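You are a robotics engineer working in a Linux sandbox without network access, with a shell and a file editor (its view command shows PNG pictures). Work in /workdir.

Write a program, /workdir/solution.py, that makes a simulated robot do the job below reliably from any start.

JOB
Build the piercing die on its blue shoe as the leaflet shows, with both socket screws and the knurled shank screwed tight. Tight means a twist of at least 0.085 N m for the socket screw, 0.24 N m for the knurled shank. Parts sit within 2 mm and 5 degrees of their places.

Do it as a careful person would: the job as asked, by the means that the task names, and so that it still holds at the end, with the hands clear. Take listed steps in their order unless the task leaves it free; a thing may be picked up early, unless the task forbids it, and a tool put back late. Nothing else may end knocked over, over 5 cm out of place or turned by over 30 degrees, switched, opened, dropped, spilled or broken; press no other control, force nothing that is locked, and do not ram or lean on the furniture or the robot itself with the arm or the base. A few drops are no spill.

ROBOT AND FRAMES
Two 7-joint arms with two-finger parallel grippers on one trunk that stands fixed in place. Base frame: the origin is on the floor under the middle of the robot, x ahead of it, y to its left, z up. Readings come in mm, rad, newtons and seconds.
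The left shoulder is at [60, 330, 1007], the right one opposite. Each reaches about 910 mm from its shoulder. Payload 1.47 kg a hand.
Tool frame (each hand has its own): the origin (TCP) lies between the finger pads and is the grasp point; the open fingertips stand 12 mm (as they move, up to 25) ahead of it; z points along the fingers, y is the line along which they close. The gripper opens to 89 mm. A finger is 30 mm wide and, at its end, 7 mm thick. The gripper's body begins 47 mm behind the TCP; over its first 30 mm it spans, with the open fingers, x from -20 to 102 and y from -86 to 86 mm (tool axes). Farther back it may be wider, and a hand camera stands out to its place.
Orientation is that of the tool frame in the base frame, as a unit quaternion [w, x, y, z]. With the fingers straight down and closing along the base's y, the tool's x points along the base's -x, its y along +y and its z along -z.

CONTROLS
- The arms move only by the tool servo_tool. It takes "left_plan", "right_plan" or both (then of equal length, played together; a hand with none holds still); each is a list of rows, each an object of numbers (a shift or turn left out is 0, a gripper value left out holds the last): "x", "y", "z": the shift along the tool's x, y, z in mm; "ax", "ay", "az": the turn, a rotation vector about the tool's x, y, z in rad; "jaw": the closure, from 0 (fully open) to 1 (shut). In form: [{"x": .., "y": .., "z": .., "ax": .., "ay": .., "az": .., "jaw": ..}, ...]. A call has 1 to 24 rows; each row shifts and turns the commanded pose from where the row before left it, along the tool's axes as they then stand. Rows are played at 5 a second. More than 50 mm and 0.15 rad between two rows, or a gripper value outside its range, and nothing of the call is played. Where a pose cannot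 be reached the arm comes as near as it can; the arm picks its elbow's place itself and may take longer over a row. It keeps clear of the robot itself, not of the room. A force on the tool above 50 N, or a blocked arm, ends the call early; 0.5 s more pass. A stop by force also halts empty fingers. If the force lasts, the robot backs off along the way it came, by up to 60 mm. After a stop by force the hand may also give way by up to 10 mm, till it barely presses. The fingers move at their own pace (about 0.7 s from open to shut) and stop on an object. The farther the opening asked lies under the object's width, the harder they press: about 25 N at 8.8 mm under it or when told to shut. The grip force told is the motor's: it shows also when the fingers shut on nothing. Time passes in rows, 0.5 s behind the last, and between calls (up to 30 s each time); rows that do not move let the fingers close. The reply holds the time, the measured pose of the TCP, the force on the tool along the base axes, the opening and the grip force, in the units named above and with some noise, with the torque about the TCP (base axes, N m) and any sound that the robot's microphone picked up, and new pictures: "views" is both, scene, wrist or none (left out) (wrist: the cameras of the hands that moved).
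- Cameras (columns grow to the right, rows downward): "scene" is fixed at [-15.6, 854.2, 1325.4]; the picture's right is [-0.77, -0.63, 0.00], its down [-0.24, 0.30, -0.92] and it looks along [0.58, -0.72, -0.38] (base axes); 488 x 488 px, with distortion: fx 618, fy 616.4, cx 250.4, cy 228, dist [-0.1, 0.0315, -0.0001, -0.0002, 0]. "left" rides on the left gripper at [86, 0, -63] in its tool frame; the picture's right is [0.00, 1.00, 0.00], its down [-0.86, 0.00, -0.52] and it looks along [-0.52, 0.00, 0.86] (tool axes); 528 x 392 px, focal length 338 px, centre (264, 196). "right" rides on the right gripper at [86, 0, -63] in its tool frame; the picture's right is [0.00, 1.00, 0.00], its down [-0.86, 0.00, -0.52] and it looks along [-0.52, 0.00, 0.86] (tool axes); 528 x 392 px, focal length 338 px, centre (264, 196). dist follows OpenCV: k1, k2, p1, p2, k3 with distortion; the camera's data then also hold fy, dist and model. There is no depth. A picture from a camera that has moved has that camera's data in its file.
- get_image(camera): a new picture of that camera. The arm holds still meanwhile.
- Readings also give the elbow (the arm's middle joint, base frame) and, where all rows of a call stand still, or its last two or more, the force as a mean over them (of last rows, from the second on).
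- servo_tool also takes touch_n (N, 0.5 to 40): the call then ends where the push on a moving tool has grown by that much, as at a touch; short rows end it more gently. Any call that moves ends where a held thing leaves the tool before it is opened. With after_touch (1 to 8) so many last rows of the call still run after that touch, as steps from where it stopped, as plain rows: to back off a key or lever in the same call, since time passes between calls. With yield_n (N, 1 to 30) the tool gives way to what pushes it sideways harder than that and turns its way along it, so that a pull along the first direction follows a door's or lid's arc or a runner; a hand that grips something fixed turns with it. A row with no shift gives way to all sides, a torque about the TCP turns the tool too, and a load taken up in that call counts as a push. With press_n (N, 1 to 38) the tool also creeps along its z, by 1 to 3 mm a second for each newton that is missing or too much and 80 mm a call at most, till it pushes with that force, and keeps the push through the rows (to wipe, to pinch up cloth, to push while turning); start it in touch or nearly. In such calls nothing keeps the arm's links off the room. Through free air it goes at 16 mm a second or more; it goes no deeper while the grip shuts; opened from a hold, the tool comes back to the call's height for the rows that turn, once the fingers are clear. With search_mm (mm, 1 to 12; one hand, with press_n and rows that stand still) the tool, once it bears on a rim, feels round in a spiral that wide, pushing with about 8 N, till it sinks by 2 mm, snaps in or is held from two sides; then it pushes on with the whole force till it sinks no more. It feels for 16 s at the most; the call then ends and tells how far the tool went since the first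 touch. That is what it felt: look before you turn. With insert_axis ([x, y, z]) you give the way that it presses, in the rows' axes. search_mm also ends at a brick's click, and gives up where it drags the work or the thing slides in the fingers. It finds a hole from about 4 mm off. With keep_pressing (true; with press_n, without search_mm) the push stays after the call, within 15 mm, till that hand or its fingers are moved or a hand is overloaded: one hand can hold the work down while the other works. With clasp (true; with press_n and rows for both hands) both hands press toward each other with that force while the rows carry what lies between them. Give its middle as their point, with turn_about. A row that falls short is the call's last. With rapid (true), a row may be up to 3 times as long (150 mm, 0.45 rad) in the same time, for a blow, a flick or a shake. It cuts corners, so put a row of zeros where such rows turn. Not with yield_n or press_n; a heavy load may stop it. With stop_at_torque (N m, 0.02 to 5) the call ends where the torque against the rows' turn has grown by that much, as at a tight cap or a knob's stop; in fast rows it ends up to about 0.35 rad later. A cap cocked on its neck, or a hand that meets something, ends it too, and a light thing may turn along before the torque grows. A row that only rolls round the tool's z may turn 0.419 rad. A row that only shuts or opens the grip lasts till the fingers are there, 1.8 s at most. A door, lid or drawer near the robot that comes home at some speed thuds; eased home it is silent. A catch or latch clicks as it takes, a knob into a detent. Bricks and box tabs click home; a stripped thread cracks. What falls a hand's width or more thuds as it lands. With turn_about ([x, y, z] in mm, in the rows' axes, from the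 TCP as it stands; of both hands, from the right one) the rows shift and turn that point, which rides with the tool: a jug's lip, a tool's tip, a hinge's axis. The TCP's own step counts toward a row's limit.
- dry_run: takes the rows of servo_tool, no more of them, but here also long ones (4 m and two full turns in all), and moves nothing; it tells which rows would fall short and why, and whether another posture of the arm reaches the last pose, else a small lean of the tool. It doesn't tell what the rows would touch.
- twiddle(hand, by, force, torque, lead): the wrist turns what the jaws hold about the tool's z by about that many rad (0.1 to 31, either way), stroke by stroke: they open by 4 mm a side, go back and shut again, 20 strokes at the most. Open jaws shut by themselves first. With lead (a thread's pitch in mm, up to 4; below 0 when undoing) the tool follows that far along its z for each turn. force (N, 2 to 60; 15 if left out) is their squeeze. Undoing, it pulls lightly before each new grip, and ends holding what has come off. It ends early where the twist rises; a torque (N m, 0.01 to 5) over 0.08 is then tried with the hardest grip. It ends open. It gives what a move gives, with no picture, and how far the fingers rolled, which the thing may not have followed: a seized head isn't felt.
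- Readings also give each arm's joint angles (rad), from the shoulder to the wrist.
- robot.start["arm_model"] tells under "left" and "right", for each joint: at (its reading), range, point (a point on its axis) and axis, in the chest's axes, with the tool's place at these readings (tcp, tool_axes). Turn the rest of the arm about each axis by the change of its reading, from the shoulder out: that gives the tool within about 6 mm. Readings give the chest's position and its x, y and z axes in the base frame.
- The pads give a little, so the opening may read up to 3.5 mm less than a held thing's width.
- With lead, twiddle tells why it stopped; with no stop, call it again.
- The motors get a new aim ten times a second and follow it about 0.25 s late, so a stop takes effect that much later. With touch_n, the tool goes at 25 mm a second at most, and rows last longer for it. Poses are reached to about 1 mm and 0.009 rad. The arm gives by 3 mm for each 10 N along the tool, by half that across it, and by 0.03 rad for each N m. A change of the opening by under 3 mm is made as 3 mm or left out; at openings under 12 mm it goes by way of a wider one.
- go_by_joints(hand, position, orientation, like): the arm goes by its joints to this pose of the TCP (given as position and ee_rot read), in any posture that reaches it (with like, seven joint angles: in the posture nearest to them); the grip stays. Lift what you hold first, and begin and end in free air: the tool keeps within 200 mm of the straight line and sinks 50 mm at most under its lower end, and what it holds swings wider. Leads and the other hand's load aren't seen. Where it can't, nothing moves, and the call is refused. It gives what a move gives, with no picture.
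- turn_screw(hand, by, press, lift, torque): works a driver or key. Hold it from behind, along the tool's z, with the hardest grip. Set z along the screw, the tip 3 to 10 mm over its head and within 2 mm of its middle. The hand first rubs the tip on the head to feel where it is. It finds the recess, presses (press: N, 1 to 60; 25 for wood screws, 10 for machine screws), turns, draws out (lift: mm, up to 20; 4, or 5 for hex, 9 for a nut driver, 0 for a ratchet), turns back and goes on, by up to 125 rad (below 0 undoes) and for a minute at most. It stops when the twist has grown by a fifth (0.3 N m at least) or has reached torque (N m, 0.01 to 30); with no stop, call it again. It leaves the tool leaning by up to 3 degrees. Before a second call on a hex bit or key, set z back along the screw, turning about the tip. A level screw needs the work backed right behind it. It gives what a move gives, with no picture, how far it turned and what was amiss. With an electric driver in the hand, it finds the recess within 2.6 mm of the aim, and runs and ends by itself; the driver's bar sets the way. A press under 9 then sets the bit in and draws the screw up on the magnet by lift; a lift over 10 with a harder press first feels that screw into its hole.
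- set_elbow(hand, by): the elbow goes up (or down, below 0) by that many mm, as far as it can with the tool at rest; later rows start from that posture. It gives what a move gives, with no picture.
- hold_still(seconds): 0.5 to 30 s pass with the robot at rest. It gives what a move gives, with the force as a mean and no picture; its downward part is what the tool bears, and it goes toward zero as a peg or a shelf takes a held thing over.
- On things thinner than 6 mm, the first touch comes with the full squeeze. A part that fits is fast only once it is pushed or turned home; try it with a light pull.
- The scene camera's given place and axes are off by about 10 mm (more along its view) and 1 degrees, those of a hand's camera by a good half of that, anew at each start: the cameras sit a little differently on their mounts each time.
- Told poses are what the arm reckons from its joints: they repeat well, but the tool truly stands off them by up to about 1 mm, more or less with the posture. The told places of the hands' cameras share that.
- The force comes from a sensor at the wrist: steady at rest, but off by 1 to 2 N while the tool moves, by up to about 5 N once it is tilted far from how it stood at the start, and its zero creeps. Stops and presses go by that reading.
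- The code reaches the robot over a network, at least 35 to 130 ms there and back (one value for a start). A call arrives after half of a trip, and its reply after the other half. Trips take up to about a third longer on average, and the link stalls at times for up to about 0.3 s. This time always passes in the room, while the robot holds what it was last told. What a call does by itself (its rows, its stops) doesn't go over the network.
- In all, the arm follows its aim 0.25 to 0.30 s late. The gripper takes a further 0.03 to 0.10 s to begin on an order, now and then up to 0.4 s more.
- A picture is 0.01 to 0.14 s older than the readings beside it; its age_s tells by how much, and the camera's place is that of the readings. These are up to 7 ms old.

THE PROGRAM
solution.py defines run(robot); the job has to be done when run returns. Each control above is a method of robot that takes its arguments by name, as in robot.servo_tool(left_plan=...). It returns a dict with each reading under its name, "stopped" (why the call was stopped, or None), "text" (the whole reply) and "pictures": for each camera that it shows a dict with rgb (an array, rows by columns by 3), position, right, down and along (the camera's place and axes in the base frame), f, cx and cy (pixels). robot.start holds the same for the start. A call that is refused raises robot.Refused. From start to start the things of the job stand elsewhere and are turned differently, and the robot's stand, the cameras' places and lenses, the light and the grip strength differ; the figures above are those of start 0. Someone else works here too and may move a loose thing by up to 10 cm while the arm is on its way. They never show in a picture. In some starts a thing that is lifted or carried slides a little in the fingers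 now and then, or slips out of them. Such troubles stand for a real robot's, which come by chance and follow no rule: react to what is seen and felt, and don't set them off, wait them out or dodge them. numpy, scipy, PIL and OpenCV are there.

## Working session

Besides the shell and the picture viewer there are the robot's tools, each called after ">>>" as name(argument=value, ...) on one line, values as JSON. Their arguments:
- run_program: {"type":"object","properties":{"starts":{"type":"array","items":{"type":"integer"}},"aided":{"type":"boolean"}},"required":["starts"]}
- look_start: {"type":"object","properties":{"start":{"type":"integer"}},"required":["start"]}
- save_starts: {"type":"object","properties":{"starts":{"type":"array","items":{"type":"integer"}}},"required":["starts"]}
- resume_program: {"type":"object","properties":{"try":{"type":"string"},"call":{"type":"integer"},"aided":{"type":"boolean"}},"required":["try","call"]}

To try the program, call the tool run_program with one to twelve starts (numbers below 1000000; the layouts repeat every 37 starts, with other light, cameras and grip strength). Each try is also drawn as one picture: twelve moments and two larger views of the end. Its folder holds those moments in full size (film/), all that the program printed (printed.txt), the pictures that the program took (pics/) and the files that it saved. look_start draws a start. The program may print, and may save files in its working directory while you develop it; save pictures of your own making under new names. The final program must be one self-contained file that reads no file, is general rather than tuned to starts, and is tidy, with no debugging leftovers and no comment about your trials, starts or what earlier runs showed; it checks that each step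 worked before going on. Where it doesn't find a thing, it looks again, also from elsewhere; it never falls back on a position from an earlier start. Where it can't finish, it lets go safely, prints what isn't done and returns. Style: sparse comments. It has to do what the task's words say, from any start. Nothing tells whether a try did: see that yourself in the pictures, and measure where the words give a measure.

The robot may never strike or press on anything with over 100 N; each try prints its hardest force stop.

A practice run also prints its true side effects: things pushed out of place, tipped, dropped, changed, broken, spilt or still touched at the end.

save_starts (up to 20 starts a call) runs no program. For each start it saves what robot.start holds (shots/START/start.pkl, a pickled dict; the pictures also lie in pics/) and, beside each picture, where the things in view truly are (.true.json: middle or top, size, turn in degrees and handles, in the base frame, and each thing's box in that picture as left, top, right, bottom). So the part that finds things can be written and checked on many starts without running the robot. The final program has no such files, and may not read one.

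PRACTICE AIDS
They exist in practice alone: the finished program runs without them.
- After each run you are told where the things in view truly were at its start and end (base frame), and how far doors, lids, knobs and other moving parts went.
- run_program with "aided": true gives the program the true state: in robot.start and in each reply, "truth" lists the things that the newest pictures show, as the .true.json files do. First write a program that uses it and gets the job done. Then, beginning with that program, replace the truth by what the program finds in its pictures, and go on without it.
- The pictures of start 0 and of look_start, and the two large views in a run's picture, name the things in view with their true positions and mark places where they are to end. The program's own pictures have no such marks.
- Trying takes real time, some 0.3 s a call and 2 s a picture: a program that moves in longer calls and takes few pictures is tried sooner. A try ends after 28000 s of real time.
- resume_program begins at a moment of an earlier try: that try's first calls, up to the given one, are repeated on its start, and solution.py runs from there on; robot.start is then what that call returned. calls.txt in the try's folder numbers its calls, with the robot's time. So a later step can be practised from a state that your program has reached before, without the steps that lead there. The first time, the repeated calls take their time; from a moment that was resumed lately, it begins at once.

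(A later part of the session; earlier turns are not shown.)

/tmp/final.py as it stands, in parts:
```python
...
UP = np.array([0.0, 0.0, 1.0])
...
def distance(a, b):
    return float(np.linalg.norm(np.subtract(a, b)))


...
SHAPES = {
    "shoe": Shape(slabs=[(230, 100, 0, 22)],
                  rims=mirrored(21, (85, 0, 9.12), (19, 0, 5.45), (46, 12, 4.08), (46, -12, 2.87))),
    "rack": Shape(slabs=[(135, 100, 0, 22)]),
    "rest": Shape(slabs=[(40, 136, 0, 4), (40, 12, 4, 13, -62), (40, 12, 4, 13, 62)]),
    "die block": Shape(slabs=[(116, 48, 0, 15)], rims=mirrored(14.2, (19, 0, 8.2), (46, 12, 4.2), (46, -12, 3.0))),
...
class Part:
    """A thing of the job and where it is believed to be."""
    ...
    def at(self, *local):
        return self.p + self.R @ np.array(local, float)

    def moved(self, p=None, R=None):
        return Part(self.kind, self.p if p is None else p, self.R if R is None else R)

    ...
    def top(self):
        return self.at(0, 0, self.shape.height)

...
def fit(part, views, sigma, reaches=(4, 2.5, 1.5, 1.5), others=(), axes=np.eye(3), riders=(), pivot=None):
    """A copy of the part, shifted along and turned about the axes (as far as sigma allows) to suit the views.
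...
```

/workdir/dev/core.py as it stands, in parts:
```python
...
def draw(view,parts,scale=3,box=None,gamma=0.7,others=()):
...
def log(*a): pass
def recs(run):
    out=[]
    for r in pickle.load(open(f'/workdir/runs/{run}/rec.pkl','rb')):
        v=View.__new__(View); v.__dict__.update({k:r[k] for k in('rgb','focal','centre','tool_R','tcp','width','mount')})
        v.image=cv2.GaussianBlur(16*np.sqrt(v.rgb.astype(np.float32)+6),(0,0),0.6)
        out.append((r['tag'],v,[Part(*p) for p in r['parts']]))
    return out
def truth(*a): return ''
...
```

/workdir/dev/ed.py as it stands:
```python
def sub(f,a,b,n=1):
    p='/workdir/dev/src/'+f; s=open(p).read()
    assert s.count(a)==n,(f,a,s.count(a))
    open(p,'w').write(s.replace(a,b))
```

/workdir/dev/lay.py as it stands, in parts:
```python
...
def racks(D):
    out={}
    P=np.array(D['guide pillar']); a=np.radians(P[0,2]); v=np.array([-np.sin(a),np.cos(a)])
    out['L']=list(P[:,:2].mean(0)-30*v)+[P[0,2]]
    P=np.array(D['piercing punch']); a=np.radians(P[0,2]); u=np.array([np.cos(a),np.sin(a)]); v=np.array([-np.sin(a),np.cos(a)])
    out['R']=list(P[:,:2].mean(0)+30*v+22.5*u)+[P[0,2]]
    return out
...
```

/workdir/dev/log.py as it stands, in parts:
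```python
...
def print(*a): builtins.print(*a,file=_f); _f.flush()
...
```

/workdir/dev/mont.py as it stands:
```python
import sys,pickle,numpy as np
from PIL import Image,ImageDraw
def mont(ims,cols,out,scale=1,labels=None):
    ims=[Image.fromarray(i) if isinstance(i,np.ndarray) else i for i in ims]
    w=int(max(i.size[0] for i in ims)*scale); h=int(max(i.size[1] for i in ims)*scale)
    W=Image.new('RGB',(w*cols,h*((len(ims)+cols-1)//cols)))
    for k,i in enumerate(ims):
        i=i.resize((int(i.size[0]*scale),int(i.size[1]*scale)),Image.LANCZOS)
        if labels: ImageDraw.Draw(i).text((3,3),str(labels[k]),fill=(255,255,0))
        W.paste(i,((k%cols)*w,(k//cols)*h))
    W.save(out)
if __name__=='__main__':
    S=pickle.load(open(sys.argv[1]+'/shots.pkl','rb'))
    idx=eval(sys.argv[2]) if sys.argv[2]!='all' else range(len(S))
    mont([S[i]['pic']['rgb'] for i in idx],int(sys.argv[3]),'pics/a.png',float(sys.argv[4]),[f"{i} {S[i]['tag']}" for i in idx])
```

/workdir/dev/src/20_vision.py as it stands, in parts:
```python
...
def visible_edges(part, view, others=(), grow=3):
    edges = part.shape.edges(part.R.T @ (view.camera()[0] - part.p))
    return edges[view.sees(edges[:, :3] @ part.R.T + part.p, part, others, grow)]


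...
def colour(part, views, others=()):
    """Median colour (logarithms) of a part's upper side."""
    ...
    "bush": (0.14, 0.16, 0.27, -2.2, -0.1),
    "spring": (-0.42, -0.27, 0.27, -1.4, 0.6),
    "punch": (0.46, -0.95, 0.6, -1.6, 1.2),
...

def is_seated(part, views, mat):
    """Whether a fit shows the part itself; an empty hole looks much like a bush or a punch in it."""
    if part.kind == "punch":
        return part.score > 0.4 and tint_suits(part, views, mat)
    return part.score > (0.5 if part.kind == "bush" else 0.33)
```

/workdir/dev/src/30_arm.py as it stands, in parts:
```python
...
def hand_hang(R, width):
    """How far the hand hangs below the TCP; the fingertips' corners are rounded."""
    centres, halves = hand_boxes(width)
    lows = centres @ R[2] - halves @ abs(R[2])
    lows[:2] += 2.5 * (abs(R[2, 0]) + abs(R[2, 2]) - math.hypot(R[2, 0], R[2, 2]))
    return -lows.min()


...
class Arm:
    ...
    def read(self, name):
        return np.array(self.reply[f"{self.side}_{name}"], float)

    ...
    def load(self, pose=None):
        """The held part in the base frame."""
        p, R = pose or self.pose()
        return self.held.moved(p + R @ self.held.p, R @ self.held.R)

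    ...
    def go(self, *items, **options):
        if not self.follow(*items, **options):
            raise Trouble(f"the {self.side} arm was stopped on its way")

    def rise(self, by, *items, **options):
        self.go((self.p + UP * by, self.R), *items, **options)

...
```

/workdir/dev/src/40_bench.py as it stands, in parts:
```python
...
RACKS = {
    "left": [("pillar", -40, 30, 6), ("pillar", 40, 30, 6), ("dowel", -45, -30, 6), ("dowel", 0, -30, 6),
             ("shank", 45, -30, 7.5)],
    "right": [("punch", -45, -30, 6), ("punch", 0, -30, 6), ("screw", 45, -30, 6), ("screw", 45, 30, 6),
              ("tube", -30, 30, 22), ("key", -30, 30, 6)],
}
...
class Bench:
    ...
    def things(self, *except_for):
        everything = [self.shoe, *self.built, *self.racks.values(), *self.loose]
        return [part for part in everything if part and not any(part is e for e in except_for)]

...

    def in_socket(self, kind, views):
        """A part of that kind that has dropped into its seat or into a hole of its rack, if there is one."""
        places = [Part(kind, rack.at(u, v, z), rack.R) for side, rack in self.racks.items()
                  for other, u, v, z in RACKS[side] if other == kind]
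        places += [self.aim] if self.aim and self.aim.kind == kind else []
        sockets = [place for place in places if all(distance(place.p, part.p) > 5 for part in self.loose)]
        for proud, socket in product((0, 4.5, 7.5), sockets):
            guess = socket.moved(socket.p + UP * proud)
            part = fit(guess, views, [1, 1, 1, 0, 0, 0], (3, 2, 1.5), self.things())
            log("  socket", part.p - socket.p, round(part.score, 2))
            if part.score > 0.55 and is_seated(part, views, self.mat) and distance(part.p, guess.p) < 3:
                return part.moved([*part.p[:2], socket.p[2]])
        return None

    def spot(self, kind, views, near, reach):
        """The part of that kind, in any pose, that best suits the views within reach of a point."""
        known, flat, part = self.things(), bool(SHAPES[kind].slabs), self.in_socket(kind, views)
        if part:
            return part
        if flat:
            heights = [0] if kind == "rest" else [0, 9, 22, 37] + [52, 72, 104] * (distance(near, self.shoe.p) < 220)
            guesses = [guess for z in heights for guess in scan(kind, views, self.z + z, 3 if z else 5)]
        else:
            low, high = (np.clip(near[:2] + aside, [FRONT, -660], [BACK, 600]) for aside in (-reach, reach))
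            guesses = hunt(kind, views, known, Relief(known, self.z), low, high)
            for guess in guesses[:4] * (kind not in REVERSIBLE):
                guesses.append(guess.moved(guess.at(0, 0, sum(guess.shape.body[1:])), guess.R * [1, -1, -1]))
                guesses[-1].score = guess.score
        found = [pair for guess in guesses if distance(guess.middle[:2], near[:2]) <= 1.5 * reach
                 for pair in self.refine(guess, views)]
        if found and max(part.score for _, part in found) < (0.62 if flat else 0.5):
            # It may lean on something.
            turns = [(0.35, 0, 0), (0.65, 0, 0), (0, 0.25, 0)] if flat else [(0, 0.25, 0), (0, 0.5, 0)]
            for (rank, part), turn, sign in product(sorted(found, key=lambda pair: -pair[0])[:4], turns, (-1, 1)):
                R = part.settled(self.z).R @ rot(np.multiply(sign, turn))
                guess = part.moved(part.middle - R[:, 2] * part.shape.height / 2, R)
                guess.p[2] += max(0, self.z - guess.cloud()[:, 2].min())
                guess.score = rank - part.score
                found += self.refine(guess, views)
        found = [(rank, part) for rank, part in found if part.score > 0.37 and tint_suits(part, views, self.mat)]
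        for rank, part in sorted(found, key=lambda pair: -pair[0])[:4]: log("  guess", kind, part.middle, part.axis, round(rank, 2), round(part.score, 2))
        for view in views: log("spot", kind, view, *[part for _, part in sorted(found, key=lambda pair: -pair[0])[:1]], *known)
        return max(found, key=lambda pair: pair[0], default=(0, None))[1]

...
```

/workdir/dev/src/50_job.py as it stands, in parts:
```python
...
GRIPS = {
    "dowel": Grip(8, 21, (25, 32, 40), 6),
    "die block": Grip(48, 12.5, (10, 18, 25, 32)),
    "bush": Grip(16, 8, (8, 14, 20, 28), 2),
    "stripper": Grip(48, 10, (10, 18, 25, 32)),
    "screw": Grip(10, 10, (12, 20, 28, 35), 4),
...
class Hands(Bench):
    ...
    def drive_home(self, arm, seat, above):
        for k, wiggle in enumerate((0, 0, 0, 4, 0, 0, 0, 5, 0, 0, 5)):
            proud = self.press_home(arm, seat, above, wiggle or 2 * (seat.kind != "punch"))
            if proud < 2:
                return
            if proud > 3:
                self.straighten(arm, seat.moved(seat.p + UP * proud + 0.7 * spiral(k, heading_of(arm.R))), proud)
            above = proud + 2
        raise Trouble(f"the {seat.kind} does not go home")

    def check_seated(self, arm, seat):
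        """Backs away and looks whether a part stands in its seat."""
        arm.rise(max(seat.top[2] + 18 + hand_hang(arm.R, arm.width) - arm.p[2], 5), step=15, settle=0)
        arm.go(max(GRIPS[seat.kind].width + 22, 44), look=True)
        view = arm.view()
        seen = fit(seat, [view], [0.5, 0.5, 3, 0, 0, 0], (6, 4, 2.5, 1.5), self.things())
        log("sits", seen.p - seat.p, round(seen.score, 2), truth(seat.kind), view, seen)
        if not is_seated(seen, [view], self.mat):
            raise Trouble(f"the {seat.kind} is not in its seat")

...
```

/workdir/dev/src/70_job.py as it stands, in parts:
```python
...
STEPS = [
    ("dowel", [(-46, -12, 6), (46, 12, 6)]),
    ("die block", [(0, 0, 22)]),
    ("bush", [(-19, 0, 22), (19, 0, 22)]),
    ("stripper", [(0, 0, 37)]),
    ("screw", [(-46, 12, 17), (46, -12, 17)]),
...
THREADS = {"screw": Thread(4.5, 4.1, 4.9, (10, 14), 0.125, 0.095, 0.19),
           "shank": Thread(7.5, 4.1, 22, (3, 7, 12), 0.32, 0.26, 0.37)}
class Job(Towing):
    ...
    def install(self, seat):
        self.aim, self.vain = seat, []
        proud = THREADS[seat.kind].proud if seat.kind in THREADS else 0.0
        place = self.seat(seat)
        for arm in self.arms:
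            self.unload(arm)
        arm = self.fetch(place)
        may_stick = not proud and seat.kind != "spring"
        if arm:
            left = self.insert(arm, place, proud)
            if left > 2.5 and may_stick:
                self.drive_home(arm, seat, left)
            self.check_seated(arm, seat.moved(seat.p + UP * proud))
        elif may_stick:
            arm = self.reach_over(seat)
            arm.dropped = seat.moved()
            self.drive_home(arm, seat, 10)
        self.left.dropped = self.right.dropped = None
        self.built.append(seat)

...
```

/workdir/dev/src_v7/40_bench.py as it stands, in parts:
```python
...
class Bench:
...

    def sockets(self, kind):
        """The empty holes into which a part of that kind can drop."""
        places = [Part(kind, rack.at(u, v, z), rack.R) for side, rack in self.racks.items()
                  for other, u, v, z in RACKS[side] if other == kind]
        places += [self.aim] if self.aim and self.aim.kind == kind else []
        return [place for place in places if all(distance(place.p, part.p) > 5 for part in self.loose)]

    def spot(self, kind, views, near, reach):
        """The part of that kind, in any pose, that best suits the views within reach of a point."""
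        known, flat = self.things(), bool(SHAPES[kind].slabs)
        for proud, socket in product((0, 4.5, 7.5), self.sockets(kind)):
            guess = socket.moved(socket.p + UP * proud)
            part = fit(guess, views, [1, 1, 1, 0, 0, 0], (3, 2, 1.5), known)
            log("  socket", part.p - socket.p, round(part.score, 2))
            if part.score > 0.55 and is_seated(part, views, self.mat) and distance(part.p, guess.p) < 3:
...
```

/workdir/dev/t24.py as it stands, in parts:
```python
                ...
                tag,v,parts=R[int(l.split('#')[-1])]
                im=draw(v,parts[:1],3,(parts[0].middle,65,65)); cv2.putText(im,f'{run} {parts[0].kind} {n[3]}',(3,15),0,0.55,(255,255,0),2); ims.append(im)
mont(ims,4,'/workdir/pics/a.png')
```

View /workdir/pics/a.png

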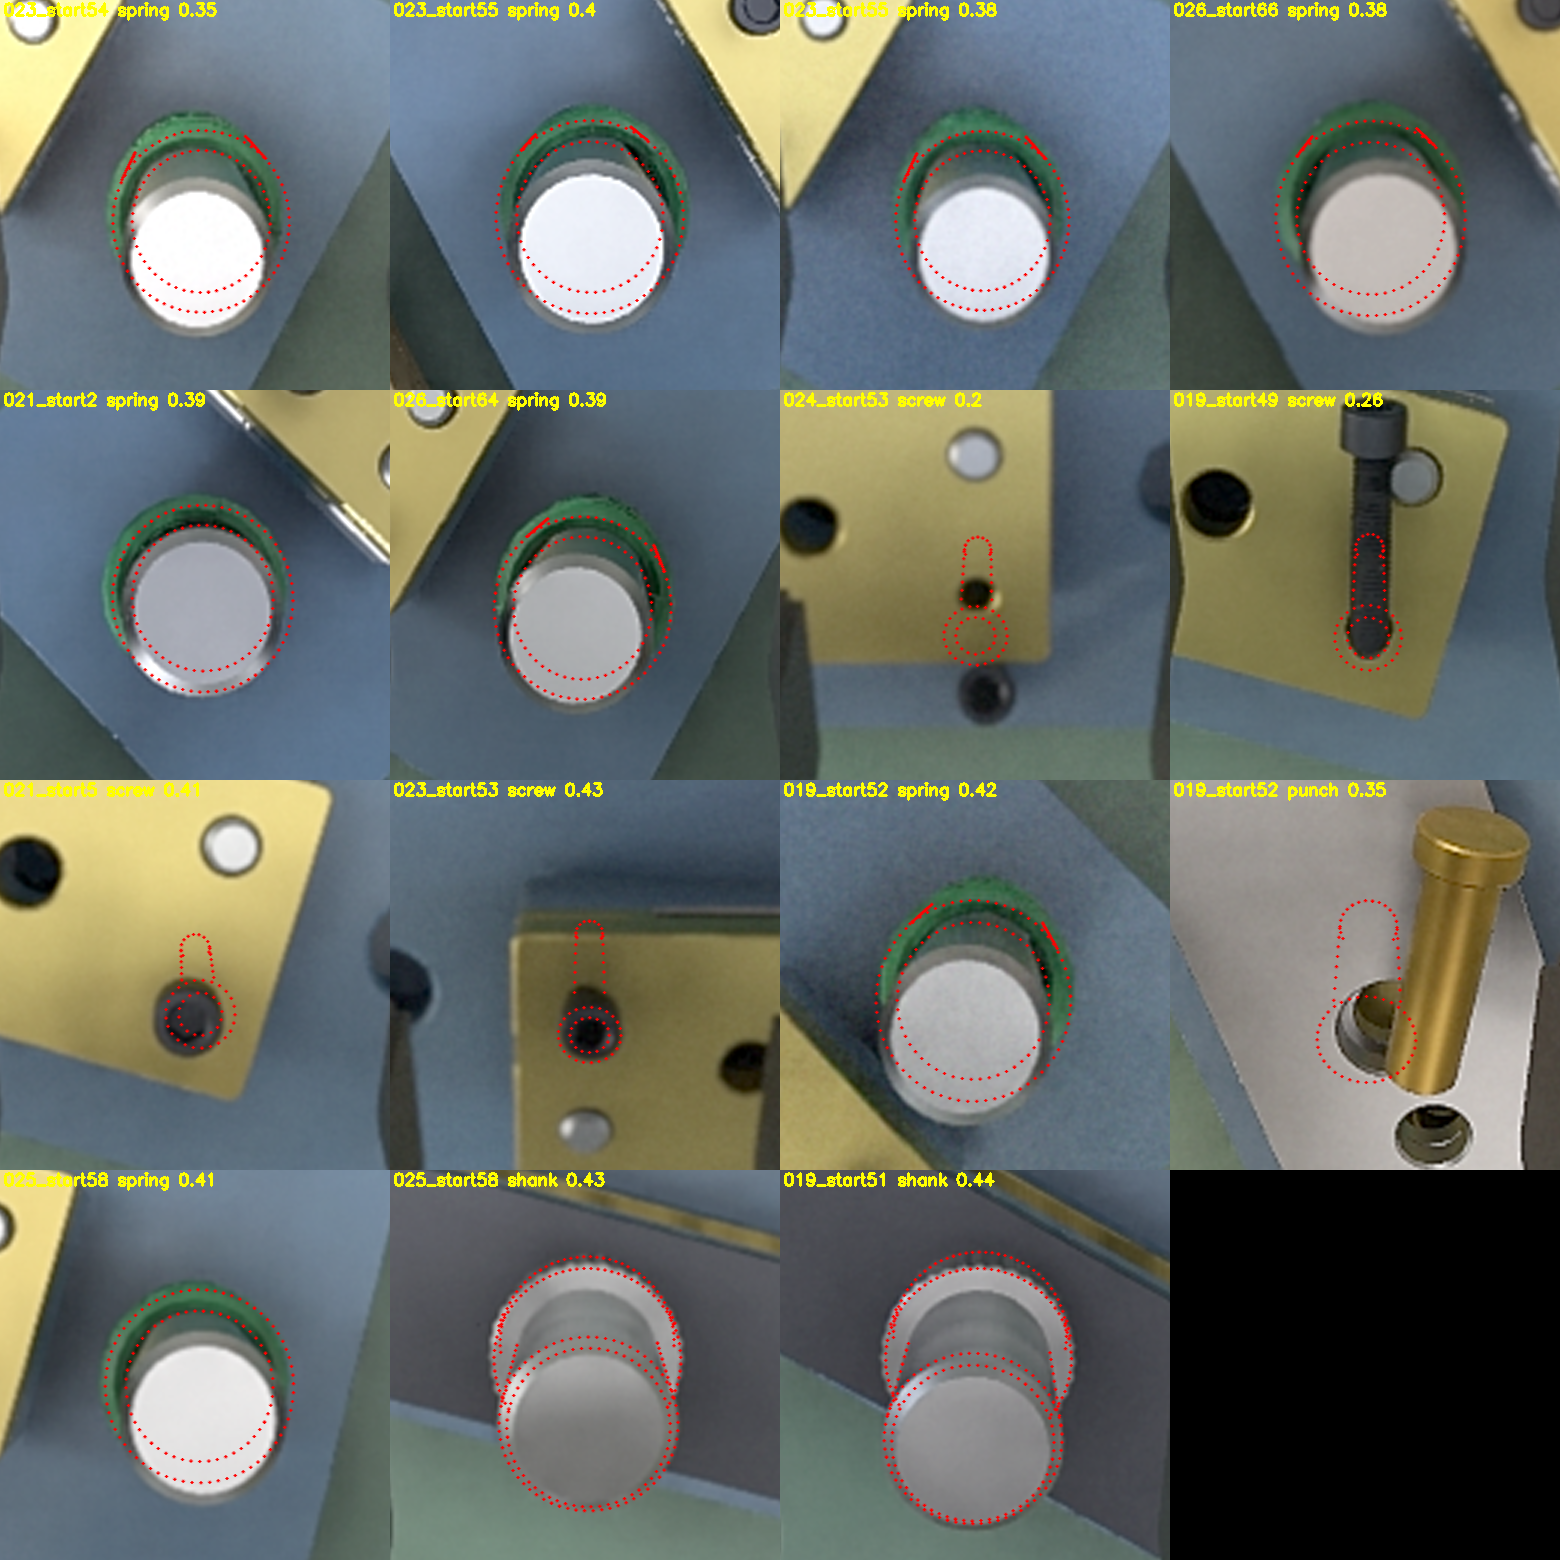

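```bash
cd /workdir/dev; cat > t25.py <<'E'
from core import *
import re,collections
from multiprocessing import Pool
SEATS=[(k,l) for k,ls in STEPS for l in ls]
def one(run):
    out=[]
    try: RAW=pickle.load(open(f'/workdir/runs/{run}/rec.pkl','rb')); R=recs(run)
    except Exception: return out
    shoe=None
    for raw,(tag,v,parts) in zip(RAW,R):
        if tag.startswith('die'): shoe=parts[0]
        if tag.startswith('sits') and shoe is not None and raw.get('mat') is not None:
            S=[Part(k,shoe.at(*l),shoe.R) for k,l in SEATS]
            for s in S: s.p[2]+=parts[0].p[2]*0
            i=min((i for i,s in enumerate(S) if s.kind==parts[0].kind),key=lambda i:distance(S[i].p[:2],parts[0].p[:2]))
            for j in (i-1,i,i+1,i+2):
                if not 0<=j<len(S) or (j<i and S[j].kind!=S[i].kind) or (j==i+2 and S[j].kind!=S[i+1].kind): continue
                if j>i and S[j].kind!=S[i].kind and S[i+1].kind==S[i].kind: continue
                seat=S[j]; known=[shoe]+[s for k,s in enumerate(S[:i+1]) if k!=j]
                pr=THREADS[seat.kind].proud if seat.kind in THREADS else 0
                if len(visible_edges(seat,v,known))<20: continue
                fits=[fit(seat.moved(seat.p+UP*p),[v],[1,1,1,0,0,0],(3,2,1.5),known) for p in (0,4.5,7.5)]
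                f=max(fits,key=lambda f:f.score)
                c=colour(fits[0],[v],known)
                out.append((seat.kind,j<=i,j==i,round(f.score,2),None if c is None else c-raw['mat'],run))
    return out
if __name__=='__main__':
    runs=[f.split('/')[-2] for f in sorted(glob.glob('/workdir/runs/02[1356]*/rec.pkl'))]
    with Pool(2) as P: res=sum(P.map(one,runs,1),[])
    pickle.dump(res,open('/tmp/seat.pkl','wb'))
    A=collections.defaultdict(list)
    for k,pos,own,s,c,run in res: A[k,pos,own].append((s,c))
    for k,v in sorted(A.items()):
        C=np.array([[c[0]-c[1],c[2]-c[1],c[1]] for s,c in v if c is not None])
        print(k,len(v),np.percentile([s for s,c in v],[0,10,50,90,100]),C.min(0) if len(C) else '',C.max(0) if len(C) else '')
E
time OMP_NUM_THREADS=1 python3 t25.py
```

```text
('backing plate', False, False) 15 [0.19 0.19 0.21 0.23 0.48] [-0.03 -0.01 -0.14] [0.23 0.13 0.45]
('backing plate', True, True) 13 [0.76 0.82 0.89 0.92 0.93] [ 0.15  0.19 -0.75] [ 0.24  0.29 -0.44]
('bush', False, False) 48 [0.34 0.37 0.46 0.59 0.61] [-0.29  0.26 -1.6 ] [ 0.2   0.51 -0.87]
('bush', True, False) 12 [0.59 0.63 0.68 0.74 0.74] [ 0.15  0.2  -0.98] [ 0.24  0.25 -0.68]
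('bush', True, True) 24 [0.61 0.67 0.74 0.83 0.86] [ 0.15  0.17 -1.51] [ 0.24  0.29 -0.64]
('die block', False, False) 18 [0.03 0.04 0.06 0.08 0.09] [-0.07  0.31 -0.33] [0.02 0.37 0.09]
('die block', True, True) 18 [0.74 0.85 0.92 0.94 0.99] [ 0.19  0.12 -0.24] [0.27 0.2  0.53]
('dowel', False, False) 17 [0.04 0.05 0.09 0.11 0.12] [-0.04  0.32 -0.1 ] [0.04 0.36 0.15]
('dowel', True, False) 4 [0.77 0.79 0.83 0.85 0.85] [ 0.11  0.12 -0.18] [0.25 0.17 0.26]
('dowel', True, True) 36 [0.51 0.59 0.7  0.79 0.84] [ 0.14  0.1  -0.25] [0.25 0.19 0.25]
('pillar', False, False) 19 [0.02 0.05 0.1  0.21 0.24] [-0.34 -0.25 -0.71] [0.17 0.08 0.02]
('pillar', True, False) 12 [0.55 0.6  0.67 0.81 0.87] [0.25 0.02 0.35] [0.25 0.02 0.35]
('pillar', True, True) 36 [0.51 0.6  0.68 0.73 0.79] [ 0.17  0.11 -0.34] [0.26 0.19 0.3 ]
('punch', False, False) 38 [0.53 0.59 0.72 0.82 0.97] [ 0.18 -0.3  -0.9 ] [0.33 0.31 0.64]
('punch', True, True) 30 [0.56 0.61 0.8  0.92 0.97] [ 0.43 -0.87 -0.71] [ 0.53 -0.68  0.46]
('punch plate', False, False) 18 [0.   0.   0.19 0.24 0.26] [-0.    0.19 -0.54] [0.08 0.33 0.09]
('punch plate', True, True) 18 [0.69 0.73 0.78 0.81 0.82] [0.18 0.09 0.4 ] [0.25 0.21 0.76]
('screw', False, False) 48 [0.15 0.16 0.21 0.26 0.4 ] [ 0.31 -0.54 -0.27] [ 0.4  -0.38  0.6 ]
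('screw', True, False) 16 [0.71 0.78 0.85 0.93 0.95] [ 0.21 -0.39 -1.46] [ 0.39 -0.16 -0.83]
('screw', True, True) 32 [0.43 0.65 0.78 0.87 0.93] [ 0.19 -0.41 -1.55] [ 0.35  0.22 -0.72]
('shank', False, False) 13 [0.01 0.02 0.03 0.05 0.06] [ 0.14  0.21 -1.39] [ 0.24  0.3  -0.67]
('shank', True, True) 13 [0.43 0.47 0.53 0.59 0.62] [ 0.18  0.09 -0.15] [0.27 0.17 0.2 ]
('spring', False, False) 33 [0.01 0.03 0.1  0.15 0.18] [-0.04  0.05 -0.78] [ 0.13  0.33 -0.16]
('spring', True, True) 36 [0.54 0.66 0.75 0.83 0.95] [-0.81 -0.5  -1.32] [-0.4  -0.2  -0.44]
('stripper', False, False) 12 [0.2  0.21 0.23 0.27 0.27] [ 0.19  0.12 -0.23] [0.26 0.22 0.57]
('stripper', True, True) 16 [0.8  0.82 0.88 0.95 0.99] [ 0.31 -0.54 -0.17] [ 0.39 -0.45  0.49]
real	0m13.498s
user	0m20.315s
sys	0m3.520s
```

```bash
cd /workdir/dev; python3 - <<'E'
import pickle,numpy as np
np.set_printoptions(precision=2,suppress=True,linewidth=200)
res=pickle.load(open('/tmp/seat.pkl','rb'))
for kind in('bush','screw','punch','spring'):
  for pos in (True,False):
    V=[(s,c[2]-c[0],c[1],c[0]-c[1],c[2]-c[1]) for k,p,own,s,c,run in res if k==kind and p==pos and c is not None]
    V=np.array(V); print(kind,pos,len(V),'b-r',np.percentile(V[:,1],[0,5,25,50,75,95,100]),'g',np.percentile(V[:,2],[0,5,50,95,100]))
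    if kind=='bush' and not pos: print(V[np.argsort(V[:,1])][:8])
E
```

```text
bush True 36 b-r [-0.05 -0.03  0.01  0.02  0.05  0.07  0.11] g [-1.51 -1.3  -0.89 -0.71 -0.64]
bush False 48 b-r [0.1  0.31 0.39 0.43 0.49 0.61 0.73] g [-1.6  -1.54 -1.29 -1.08 -0.87]
[[ 0.59  0.1  -1.19  0.2   0.3 ]
 [ 0.55  0.27 -1.29 -0.01  0.26]
 [ 0.4   0.29 -1.08  0.02  0.31]
 [ 0.45  0.33 -0.87  0.03  0.36]
 [ 0.39  0.33 -1.29 -0.02  0.31]
 [ 0.46  0.33 -1.26 -0.02  0.31]
 [ 0.34  0.34 -1.04  0.02  0.36]
 [ 0.61  0.34 -1.18 -0.06  0.28]]
screw True 48 b-r [-0.72 -0.66 -0.57 -0.46 -0.22 -0.02  0.02] g [-1.55 -1.52 -1.18 -0.84 -0.72]
screw False 48 b-r [-0.92 -0.9  -0.87 -0.84 -0.82 -0.76 -0.69] g [-0.27 -0.02  0.25  0.52  0.6 ]
punch True 30 b-r [-1.33 -1.31 -1.28 -1.25 -1.23 -1.18 -1.13] g [-0.71 -0.45 -0.28 -0.04  0.46]
punch False 38 b-r [-0.55 -0.51 -0.2  -0.11 -0.06  0.    0.13] g [-0.9  -0.81 -0.41  0.4   0.64]
spring True 36 b-r [0.07 0.13 0.18 0.21 0.27 0.34 0.39] g [-1.32 -1.02 -0.78 -0.55 -0.44]
spring False 32 b-r [-0.06 -0.02  0.09  0.23  0.28  0.34  0.36] g [-0.78 -0.73 -0.51 -0.29 -0.16]
```

```bash
cd /workdir/dev; python3 - <<'E'
from ed import sub
s=open('src/20_vision.py').read()
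i=s.index('def is_seated(')
s=s[:i]+'''# An empty seat has many of its part's edges, but not its colour: weights for red, green and blue, and the part's limit.
SEAT_TINTS = {"bush": ((-1, 0, 1), 0.19), "screw": ((0, 1, 0), -0.45), "spring": ((1, -1, 0), -0.2),
              "punch": ((-1, 0, 1), -0.8), "backing plate": ((0, 1, 0), -0.25)}


def is_seated(seat, views, mat, others):
    """Whether the views show a part in its seat or in a hole of its rack; it may stand proud."""
    part = max((fit(seat.moved(seat.p + UP * proud), views, [1, 1, 1, 0, 0, 0], REACH, others)
                for proud in (0, 4.5, 7.5)), key=lambda part: part.score)
    found = colour(part, views, others)
    log("  socket", seat.kind, part.p - seat.p, round(part.score, 2), None if found is None else found - mat)
    if seat.kind in SEAT_TINTS:
        weights, limit = SEAT_TINTS[seat.kind]
        if found is None or (found - mat) @ weights > limit:
            return False
    return part.score > (0.5 if seat.shape.slabs else 0.35) and distance(part.p[:2], seat.p[:2]) < 3
'''
open('src/20_vision.py','w').write(s)
sub('20_vision.py','"spring": (-0.42, -0.27, 0.27, -1.4, 0.6)','"spring": (-0.53, -0.32, 0.37, -1.6, 0.6)')
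s=open('src/40_bench.py').read()
i=s.index('    def in_socket('); j=s.index('        if flat:\n            heights')
s=s[:i]+'''    def sockets(self, kind):
        """The empty holes into which a part of that kind can drop."""
        places = [Part(kind, rack.at(u, v, z), rack.R) for side, rack in self.racks.items()
                  for other, u, v, z in RACKS[side] if other == kind]
        places += [self.aim.moved()] if self.aim and self.aim.kind == kind else []
        return [place for place in places if all(distance(place.p, part.p) > 5 for part in self.loose)]

    def spot(self, kind, views, near, reach):
        """The part of that kind, in any pose, that best suits the views within reach of a point."""
        known, flat = self.things(), bool(SHAPES[kind].slabs)
        for socket in self.sockets(kind):
            if is_seated(socket, views, self.mat, known):
                return socket
'''+s[j:]
open('src/40_bench.py','w').write(s)
sub('50_job.py','''    def check_seated(self, arm, seat):
        """Backs away and looks whether a part stands in its seat."""
        arm.rise(max(seat.top[2] + 18 + hand_hang(arm.R, arm.width) - arm.p[2], 5), step=15, settle=0)
        arm.go(max(GRIPS[seat.kind].width + 22, 44), look=True)
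        view = arm.view()
        seen = fit(seat, [view], [0.5, 0.5, 3, 0, 0, 0], (6, 4, 2.5, 1.5), self.things())
        log("sits", seen.p - seat.p, round(seen.score, 2), truth(seat.kind), view, seen)
        if not is_seated(seen, [view], self.mat):
''','''    def check_seated(self, arm, seat, proud):
        """Backs away and looks whether a part stands in its seat."""
        arm.rise(max(seat.top[2] + proud + 18 + hand_hang(arm.R, arm.width) - arm.p[2], 5), step=15, settle=0)
        arm.go(max(GRIPS[seat.kind].width + 22, 44), look=True)
        view = arm.view()
        log("sits", truth(seat.kind), view, seat)
        if not is_seated(seat, [view], self.mat, self.things()):
''')
sub('70_job.py','self.check_seated(arm, seat.moved(seat.p + UP * proud))','self.check_seated(arm, seat, proud)')
sub('50_job.py','''            if proud > 3:
''','''            if proud > 3 and not seat.shape.slabs:
''')
E
cat > t26.py <<'E'
import core
from core import *
import re,collections
from multiprocessing import Pool
SEATS=[(k,l) for k,ls in STEPS for l in ls]
def one(a):
    run,reach=a; core.REACH=reach
    out=[]; last=[]
    core.log=lambda *a: last.append(a)
    try: RAW=pickle.load(open(f'/workdir/runs/{run}/rec.pkl','rb')); R=recs(run)
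    except Exception: return out
    shoe=None
    for raw,(tag,v,parts) in zip(RAW,R):
        if tag.startswith('die'): shoe=parts[0]
        if tag.startswith('sits') and shoe is not None:
            mat=raw.get('mat')
            if mat is None: continue
            S=[Part(k,shoe.at(*l),shoe.R) for k,l in SEATS]
            i=min((i for i,s in enumerate(S) if s.kind==parts[0].kind),key=lambda i:distance(S[i].p[:2],parts[0].p[:2]))
            for j in (i-1,i,i+1,i+2):
                if not 0<=j<len(S) or (j<i and S[j].kind!=S[i].kind) or (j==i+2 and S[j].kind!=S[i+1].kind): continue
                if j>i and S[j].kind!=S[i].kind and S[i+1].kind==S[i].kind: continue
                seat=S[j]; known=[shoe]+[s for k,s in enumerate(S[:i+1]) if k!=j]
                if len(visible_edges(seat,v,known))<20: continue
                r=is_seated(seat,[v],mat,known)
                out.append((seat.kind,j<=i,j==i,r,last[-1][2:],run))
    return out
if __name__=='__main__':
    runs=[f.split('/')[-2] for f in sorted(glob.glob('/workdir/runs/0[12]*/rec.pkl'))]
    for reach in ((3,2,1.5),(4.5,3,2,1.5)):
        with Pool(2) as P: res=sum(P.map(one,[(r,reach) for r in runs],1),[])
        print(reach,len(res))
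        for x in res:
            if x[1]!=x[3]: print('  ',x)
        A=collections.defaultdict(list)
        for k,pos,own,r,(d,s,c),run in res: A[k,pos].append(s)
        for k,v in sorted(A.items()): print(k,len(v),np.percentile(v,[0,5,50,95,100]))
E
time OMP_NUM_THREADS=1 python3 t26.py
```

```text
(3, 2, 1.5) 975
   ('screw', True, False, False, (array([ 0.19, -0.64,  4.06]), 0.9, array([-0.09, -0.34, -0.16])), '012_start0')
   ('screw', True, False, False, (array([-0.06, -0.15,  4.29]), 0.72, array([-0.23, -0.43, -0.21])), '012_start1')
   ('backing plate', True, True, False, (array([-1.13,  0.09,  7.15]), 0.36, array([-0.44, -0.55, -0.28])), '012_start1')
   ('spring', True, True, False, (array([ 0.23, -0.51, -0.04]), 0.49, array([-0.15, -0.25, -0.22])), '017_start10')
   ('backing plate', True, True, False, (array([1.1 , 0.18, 7.55]), 0.07, array([-0.41, -0.55, -0.35])), '017_start10')
   ('shank', True, True, False, (array([ 0.43, -0.04, -0.14]), 0.02, array([-0.04, -0.05,  0.  ])), '017_start10')
   ('punch plate', True, True, False, (array([-0.82, -0.1 , -0.07]), 0.25, array([0.65, 0.4 , 0.55])), '017_start11')
   ('backing plate', True, True, False, (array([ 0.88, -0.1 , -0.77]), 0.27, array([-0.54, -0.71, -0.47])), '017_start11')
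   ('shank', True, True, False, (array([-0.17,  0.01, -0.07]), 0.08, array([-0.16, -0.19,  0.06])), '017_start11')
   ('punch plate', True, True, False, (array([ 0.08, -0.58, -0.59]), 0.33, array([0.65, 0.47, 0.67])), '017_start8')
   ('backing plate', True, True, False, (array([ 0.54, -0.05, -0.24]), 0.11, array([-0.39, -0.62, -0.41])), '017_start8')
   ('stripper', True, True, False, (array([-0.28,  0.28,  4.14]), 0.06, array([ 0.65,  0.29, -0.09])), '017_start9')
   ('stripper', True, True, False, (array([-0.55, -0.08,  3.92]), 0.08, array([0.72, 0.36, 0.01])), '017_start9')
   ('stripper', True, True, False, (array([-0.24,  0.84,  0.41]), 0.08, array([ 0.68,  0.32, -0.09])), '017_start9')
   ('spring', True, False, False, (array([ 0.27, -0.06, -0.1 ]), 0.57, array([-0.19, -0.23, -0.29])), '017_start9')
   ('spring', True, True, False, (array([ 0.47, -0.24,  0.01]), 0.35, array([-0.27, -0.37, -0.37])), '017_start9')
   ('screw', True, True, False, (array([ 0.18, -0.21, -0.07]), 0.31, array([ 0.04, -0.27, -0.79])), '019_start49')
   ('screw', True, False, False, (array([-0.01, -0.69,  4.06]), 0.8, array([-0.21, -0.42, -0.22])), '019_start51')
   ('punch', True, True, False, (array([-0.08,  0.38, -0.22]), 0.35, array([ 0.38, -0.03, -0.53])), '019_start52')
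   ('punch', True, True, False, (array([ 0.66, -0.1 , -0.4 ]), 0.53, array([-0.86, -1.09, -1.22])), '019_start52')
   ('screw', True, False, False, (array([ 0.23, -0.01,  4.39]), 0.88, array([-0.19, -0.4 , -0.28])), '021_start2')
   ('screw', True, False, False, (array([-0.05, -0.36,  4.22]), 0.8, array([-0.07, -0.31, -0.12])), '021_start4')
   ('screw', True, False, False, (array([0.12, 0.72, 4.75]), 0.71, array([-0.15, -0.38, -0.26])), '021_start5')
   ('screw', True, False, False, (array([-0.22, -0.38,  4.24]), 0.95, array([ 0.07, -0.15, -0.05])), '023_start54')
   ('screw', True, False, False, (array([-0.16, -0.38,  4.27]), 0.85, array([-0.01, -0.22, -0.08])), '023_start56')
   ('screw', True, True, False, (array([0.15, 0.17, 7.43]), 0.24, array([-0.06, -0.39, -0.86])), '024_start53')
   ('screw', True, False, False, (array([ 0.13, -0.17,  4.29]), 0.95, array([-0.09, -0.34, -0.19])), '024_start54')
   ('screw', True, False, False, (array([ 0.45, -0.55,  4.06]), 0.85, array([-0.14, -0.38, -0.28])), '024_start55')
   ('screw', True, False, False, (array([-0.27, -0.8 ,  3.97]), 0.86, array([-0.19, -0.41, -0.26])), '025_start57')
   ('screw', True, False, False, (array([ 0.12, -0.33,  4.21]), 0.91, array([-0.12, -0.31, -0.11])), '026_start61')
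   ('screw', True, False, False, (array([ 0.36, -0.69,  3.99]), 0.88, array([ 0.09, -0.19, -0.06])), '026_start64')
   ('screw', True, False, False, (array([ 0.09, -0.26,  4.23]), 0.83, array([-0.12, -0.35, -0.2 ])), '026_start66')
   ('screw', True, False, False, (array([ 0.15, -0.6 ,  3.96]), 0.95, array([ 0.02, -0.24, -0.15])), '026_start68')
   ('spring', True, True, False, (array([-0.87,  0.08,  4.53]), 0.56, None), '026_start68')
('backing plate', False) 19 [0.13 0.18 0.21 0.25 0.48]
('backing plate', True) 20 [0.07 0.11 0.88 0.92 0.93]
('bush', False) 85 [0.34 0.36 0.47 0.59 0.61]
('bush', True) 57 [0.59 0.63 0.74 0.84 0.87]
('die block', False) 34 [0.03 0.04 0.06 0.09 0.1 ]
('die block', True) 33 [0.74 0.8  0.91 0.96 0.99]
('dowel', False) 32 [0.04 0.05 0.09 0.14 0.15]
('dowel', True) 79 [0.47 0.57 0.71 0.85 0.91]
('pillar', False) 35 [0.02 0.03 0.1  0.23 0.25]
('pillar', True) 68 [0.51 0.58 0.68 0.81 0.89]
('punch', False) 54 [0.22 0.24 0.72 0.89 0.97]
('punch', True) 37 [0.35 0.55 0.78 0.95 0.97]
('punch plate', False) 27 [0.   0.   0.19 0.26 0.3 ]
('punch plate', True) 25 [0.25 0.38 0.78 0.82 0.82]
('screw', False) 92 [0.07 0.11 0.21 0.27 0.4 ]
('screw', True) 85 [0.24 0.51 0.8  0.95 0.98]
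('shank', False) 20 [0.01 0.01 0.04 0.07 0.08]
('shank', True) 18 [0.02 0.07 0.53 0.59 0.62]
('spring', False) 49 [0.   0.01 0.09 0.18 0.31]
('spring', True) 54 [0.35 0.55 0.75 0.84 0.95]
('stripper', False) 19 [0.2  0.21 0.23 0.27 0.27]
('stripper', True) 33 [0.06 0.08 0.88 0.98 0.99]
(4.5, 3, 2, 1.5) 975
   ('screw', True, False, False, (array([ 0.17, -0.79,  3.98]), 0.98, array([-0.06, -0.32, -0.16])), '012_start0')
   ('screw', True, False, False, (array([-0.05, -0.16,  4.29]), 0.7, array([-0.23, -0.42, -0.21])), '012_start1')
   ('spring', True, True, False, (array([-0.48, -1.64,  7.45]), 0.51, None), '012_start1')
   ('backing plate', True, True, False, (array([1.09, 0.05, 0.4 ]), 0.37, array([-0.44, -0.57, -0.29])), '012_start1')
   ('spring', True, True, False, (array([ 0.38, -0.27,  0.05]), 0.49, array([-0.16, -0.25, -0.21])), '017_start10')
   ('backing plate', True, True, False, (array([2.11, 0.34, 7.61]), 0.29, array([-0.39, -0.57, -0.35])), '017_start10')
   ('shank', True, True, False, (array([ 0.59, -0.36, -0.25]), 0.03, array([-0.28, -0.4 , -0.18])), '017_start10')
   ('punch plate', True, True, False, (array([-1.69,  0.03,  7.56]), 0.23, array([ 0.21, -0.02,  0.19])), '017_start11')
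   ('backing plate', True, True, False, (array([ 1.21, -0.06, -0.71]), 0.33, array([-0.56, -0.73, -0.47])), '017_start11')
   ('shank', True, True, False, (array([-0.19,  0.08, -0.15]), 0.09, array([-0.15, -0.19,  0.06])), '017_start11')
   ('punch plate', True, True, False, (array([ 0.02, -0.62, -0.69]), 0.33, array([0.65, 0.47, 0.67])), '017_start8')
   ('backing plate', True, True, False, (array([ 0.86, -0.11, -0.57]), 0.17, array([-0.4 , -0.63, -0.41])), '017_start8')
   ('stripper', True, True, False, (array([-0.95,  0.33,  4.4 ]), 0.08, array([ 0.63,  0.29, -0.04])), '017_start9')
   ('stripper', True, True, False, (array([-0.69,  0.57,  4.07]), 0.08, array([0.72, 0.36, 0.01])), '017_start9')
   ('stripper', True, True, False, (array([-0.29,  0.81,  0.85]), 0.07, array([ 0.67,  0.32, -0.09])), '017_start9')
   ('spring', True, False, False, (array([ 0.27, -0.04, -0.18]), 0.59, array([-0.19, -0.23, -0.27])), '017_start9')
   ('spring', True, True, False, (array([ 0.52, -0.27, -1.32]), 0.56, array([-0.53, -0.46, -0.6 ])), '017_start9')
   ('screw', True, True, False, (array([ 0.2 , -0.21, -0.08]), 0.3, array([ 0.04, -0.27, -0.79])), '019_start49')
   ('spring', True, True, False, (array([-1.5 ,  0.26,  0.02]), 0.54, None), '019_start50')
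   ('screw', True, False, False, (array([-0.01, -0.69,  4.07]), 0.8, array([-0.21, -0.42, -0.22])), '019_start51')
   ('screw', True, False, False, (array([ 0.33, -0.89,  3.88]), 0.74, array([-0.2 , -0.39, -0.18])), '019_start52')
   ('punch', True, True, False, (array([-0.09,  0.43, -0.26]), 0.35, array([ 0.38, -0.03, -0.53])), '019_start52')
   ('punch', True, True, False, (array([ 0.67, -0.17, -0.4 ]), 0.54, array([-0.79, -1.01, -1.18])), '019_start52')
   ('screw', True, False, False, (array([ 0.22, -0.01,  4.39]), 0.88, array([-0.19, -0.4 , -0.28])), '021_start2')
   ('screw', True, False, False, (array([-0.06, -0.37,  4.18]), 0.68, array([-0.08, -0.32, -0.13])), '021_start4')
   ('screw', True, False, False, (array([0.11, 0.73, 4.75]), 0.68, array([-0.15, -0.38, -0.26])), '021_start5')
   ('spring', True, True, False, (array([-1.01, -0.04,  7.36]), 0.63, None), '021_start5')
   ('spring', True, True, False, (array([-1.17,  1.05, -0.  ]), 0.67, None), '021_start5')
   ('screw', True, False, False, (array([-0.22, -0.39,  4.24]), 0.95, array([ 0.07, -0.16, -0.05])), '023_start54')
   ('spring', True, True, False, (array([-1.18,  0.84,  0.01]), 0.58, None), '023_start55')
   ('screw', True, False, False, (array([-0.15, -0.44,  4.28]), 0.76, array([-0.01, -0.23, -0.09])), '023_start56')
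   ('screw', True, True, False, (array([0.15, 0.15, 7.42]), 0.24, array([-0.06, -0.38, -0.86])), '024_start53')
   ('screw', True, False, False, (array([ 0.14, -0.29,  4.23]), 0.73, array([-0.11, -0.34, -0.19])), '024_start54')
   ('screw', True, False, False, (array([ 0.45, -0.56,  4.06]), 0.83, array([-0.14, -0.38, -0.28])), '024_start55')
   ('screw', True, False, False, (array([-0.27, -0.8 ,  3.97]), 0.86, array([-0.19, -0.41, -0.26])), '025_start57')
   ('spring', True, True, False, (array([-0.88, -0.67, -0.01]), 0.57, None), '025_start59')
   ('screw', True, False, False, (array([ 0.12, -0.34,  4.2 ]), 0.91, array([-0.12, -0.31, -0.13])), '026_start61')
   ('screw', True, False, False, (array([ 0.34, -0.71,  3.95]), 0.88, array([ 0.09, -0.17, -0.06])), '026_start64')
   ('screw', True, False, False, (array([ 0.07, -0.27,  4.22]), 0.83, array([-0.12, -0.35, -0.2 ])), '026_start66')
   ('screw', True, False, False, (array([ 0.14, -0.6 ,  3.95]), 0.95, array([ 0.02, -0.24, -0.15])), '026_start68')
   ('spring', True, True, False, (array([-0.94,  0.12,  7.45]), 0.53, None), '026_start68')
('backing plate', False) 19 [0.15 0.19 0.21 0.27 0.5 ]
('backing plate', True) 20 [0.17 0.28 0.89 0.92 0.93]
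('bush', False) 85 [0.36 0.37 0.48 0.59 0.62]
('bush', True) 57 [0.59 0.64 0.74 0.84 0.88]
('die block', False) 34 [0.04 0.04 0.06 0.1  0.13]
('die block', True) 33 [0.75 0.79 0.91 0.96 0.99]
('dowel', False) 32 [0.04 0.05 0.09 0.14 0.16]
('dowel', True) 79 [0.54 0.58 0.71 0.85 0.89]
('pillar', False) 35 [0.02 0.04 0.11 0.23 0.24]
('pillar', True) 68 [0.51 0.57 0.69 0.81 0.89]
('punch', False) 54 [0.2  0.23 0.72 0.89 0.97]
('punch', True) 37 [0.35 0.57 0.83 0.94 0.94]
('punch plate', False) 27 [0.   0.   0.18 0.29 0.31]
('punch plate', True) 25 [0.23 0.38 0.78 0.82 0.85]
('screw', False) 92 [0.05 0.1  0.22 0.28 0.4 ]
('screw', True) 85 [0.24 0.63 0.8  0.95 0.98]
('shank', False) 20 [0.01 0.02 0.04 0.08 0.08]
('shank', True) 18 [0.03 0.08 0.52 0.61 0.62]
('spring', False) 49 [0.   0.01 0.1  0.18 0.33]
('spring', True) 54 [0.49 0.54 0.71 0.85 0.95]
('stripper', False) 19 [0.18 0.2  0.25 0.3  0.33]
('stripper', True) 33 [0.07 0.08 0.88 0.98 0.99]
real	0m47.331s
user	1m15.852s
sys	0m11.850s
```

```bash
cd /workdir/dev; cat > t27.py <<'E'
from core import *
ims=[]
for run,kinds in (('017_start9',('spring',)),('017_start10',('spring','backing plate')),('017_start11',('punch plate','backing plate')),('017_start8',('punch plate','backing plate')),('012_start1',('backing plate',)),('019_start52',('punch',))):
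    for tag,v,parts in recs(run):
        if tag.startswith('sits') and parts[0].kind in kinds:
            im=draw(v,parts[:1],1) if parts[0].shape.slabs else cv2.resize(draw(v,parts[:1],3,(parts[0].middle,88,65)),(528,392))
            cv2.putText(im,f'{run} {parts[0].kind}',(3,15),0,0.55,(255,255,0),2); ims.append(im)
mont(ims,3,'/workdir/pics/a.png')
E
python3 t27.py
```

```text
(no output)
```

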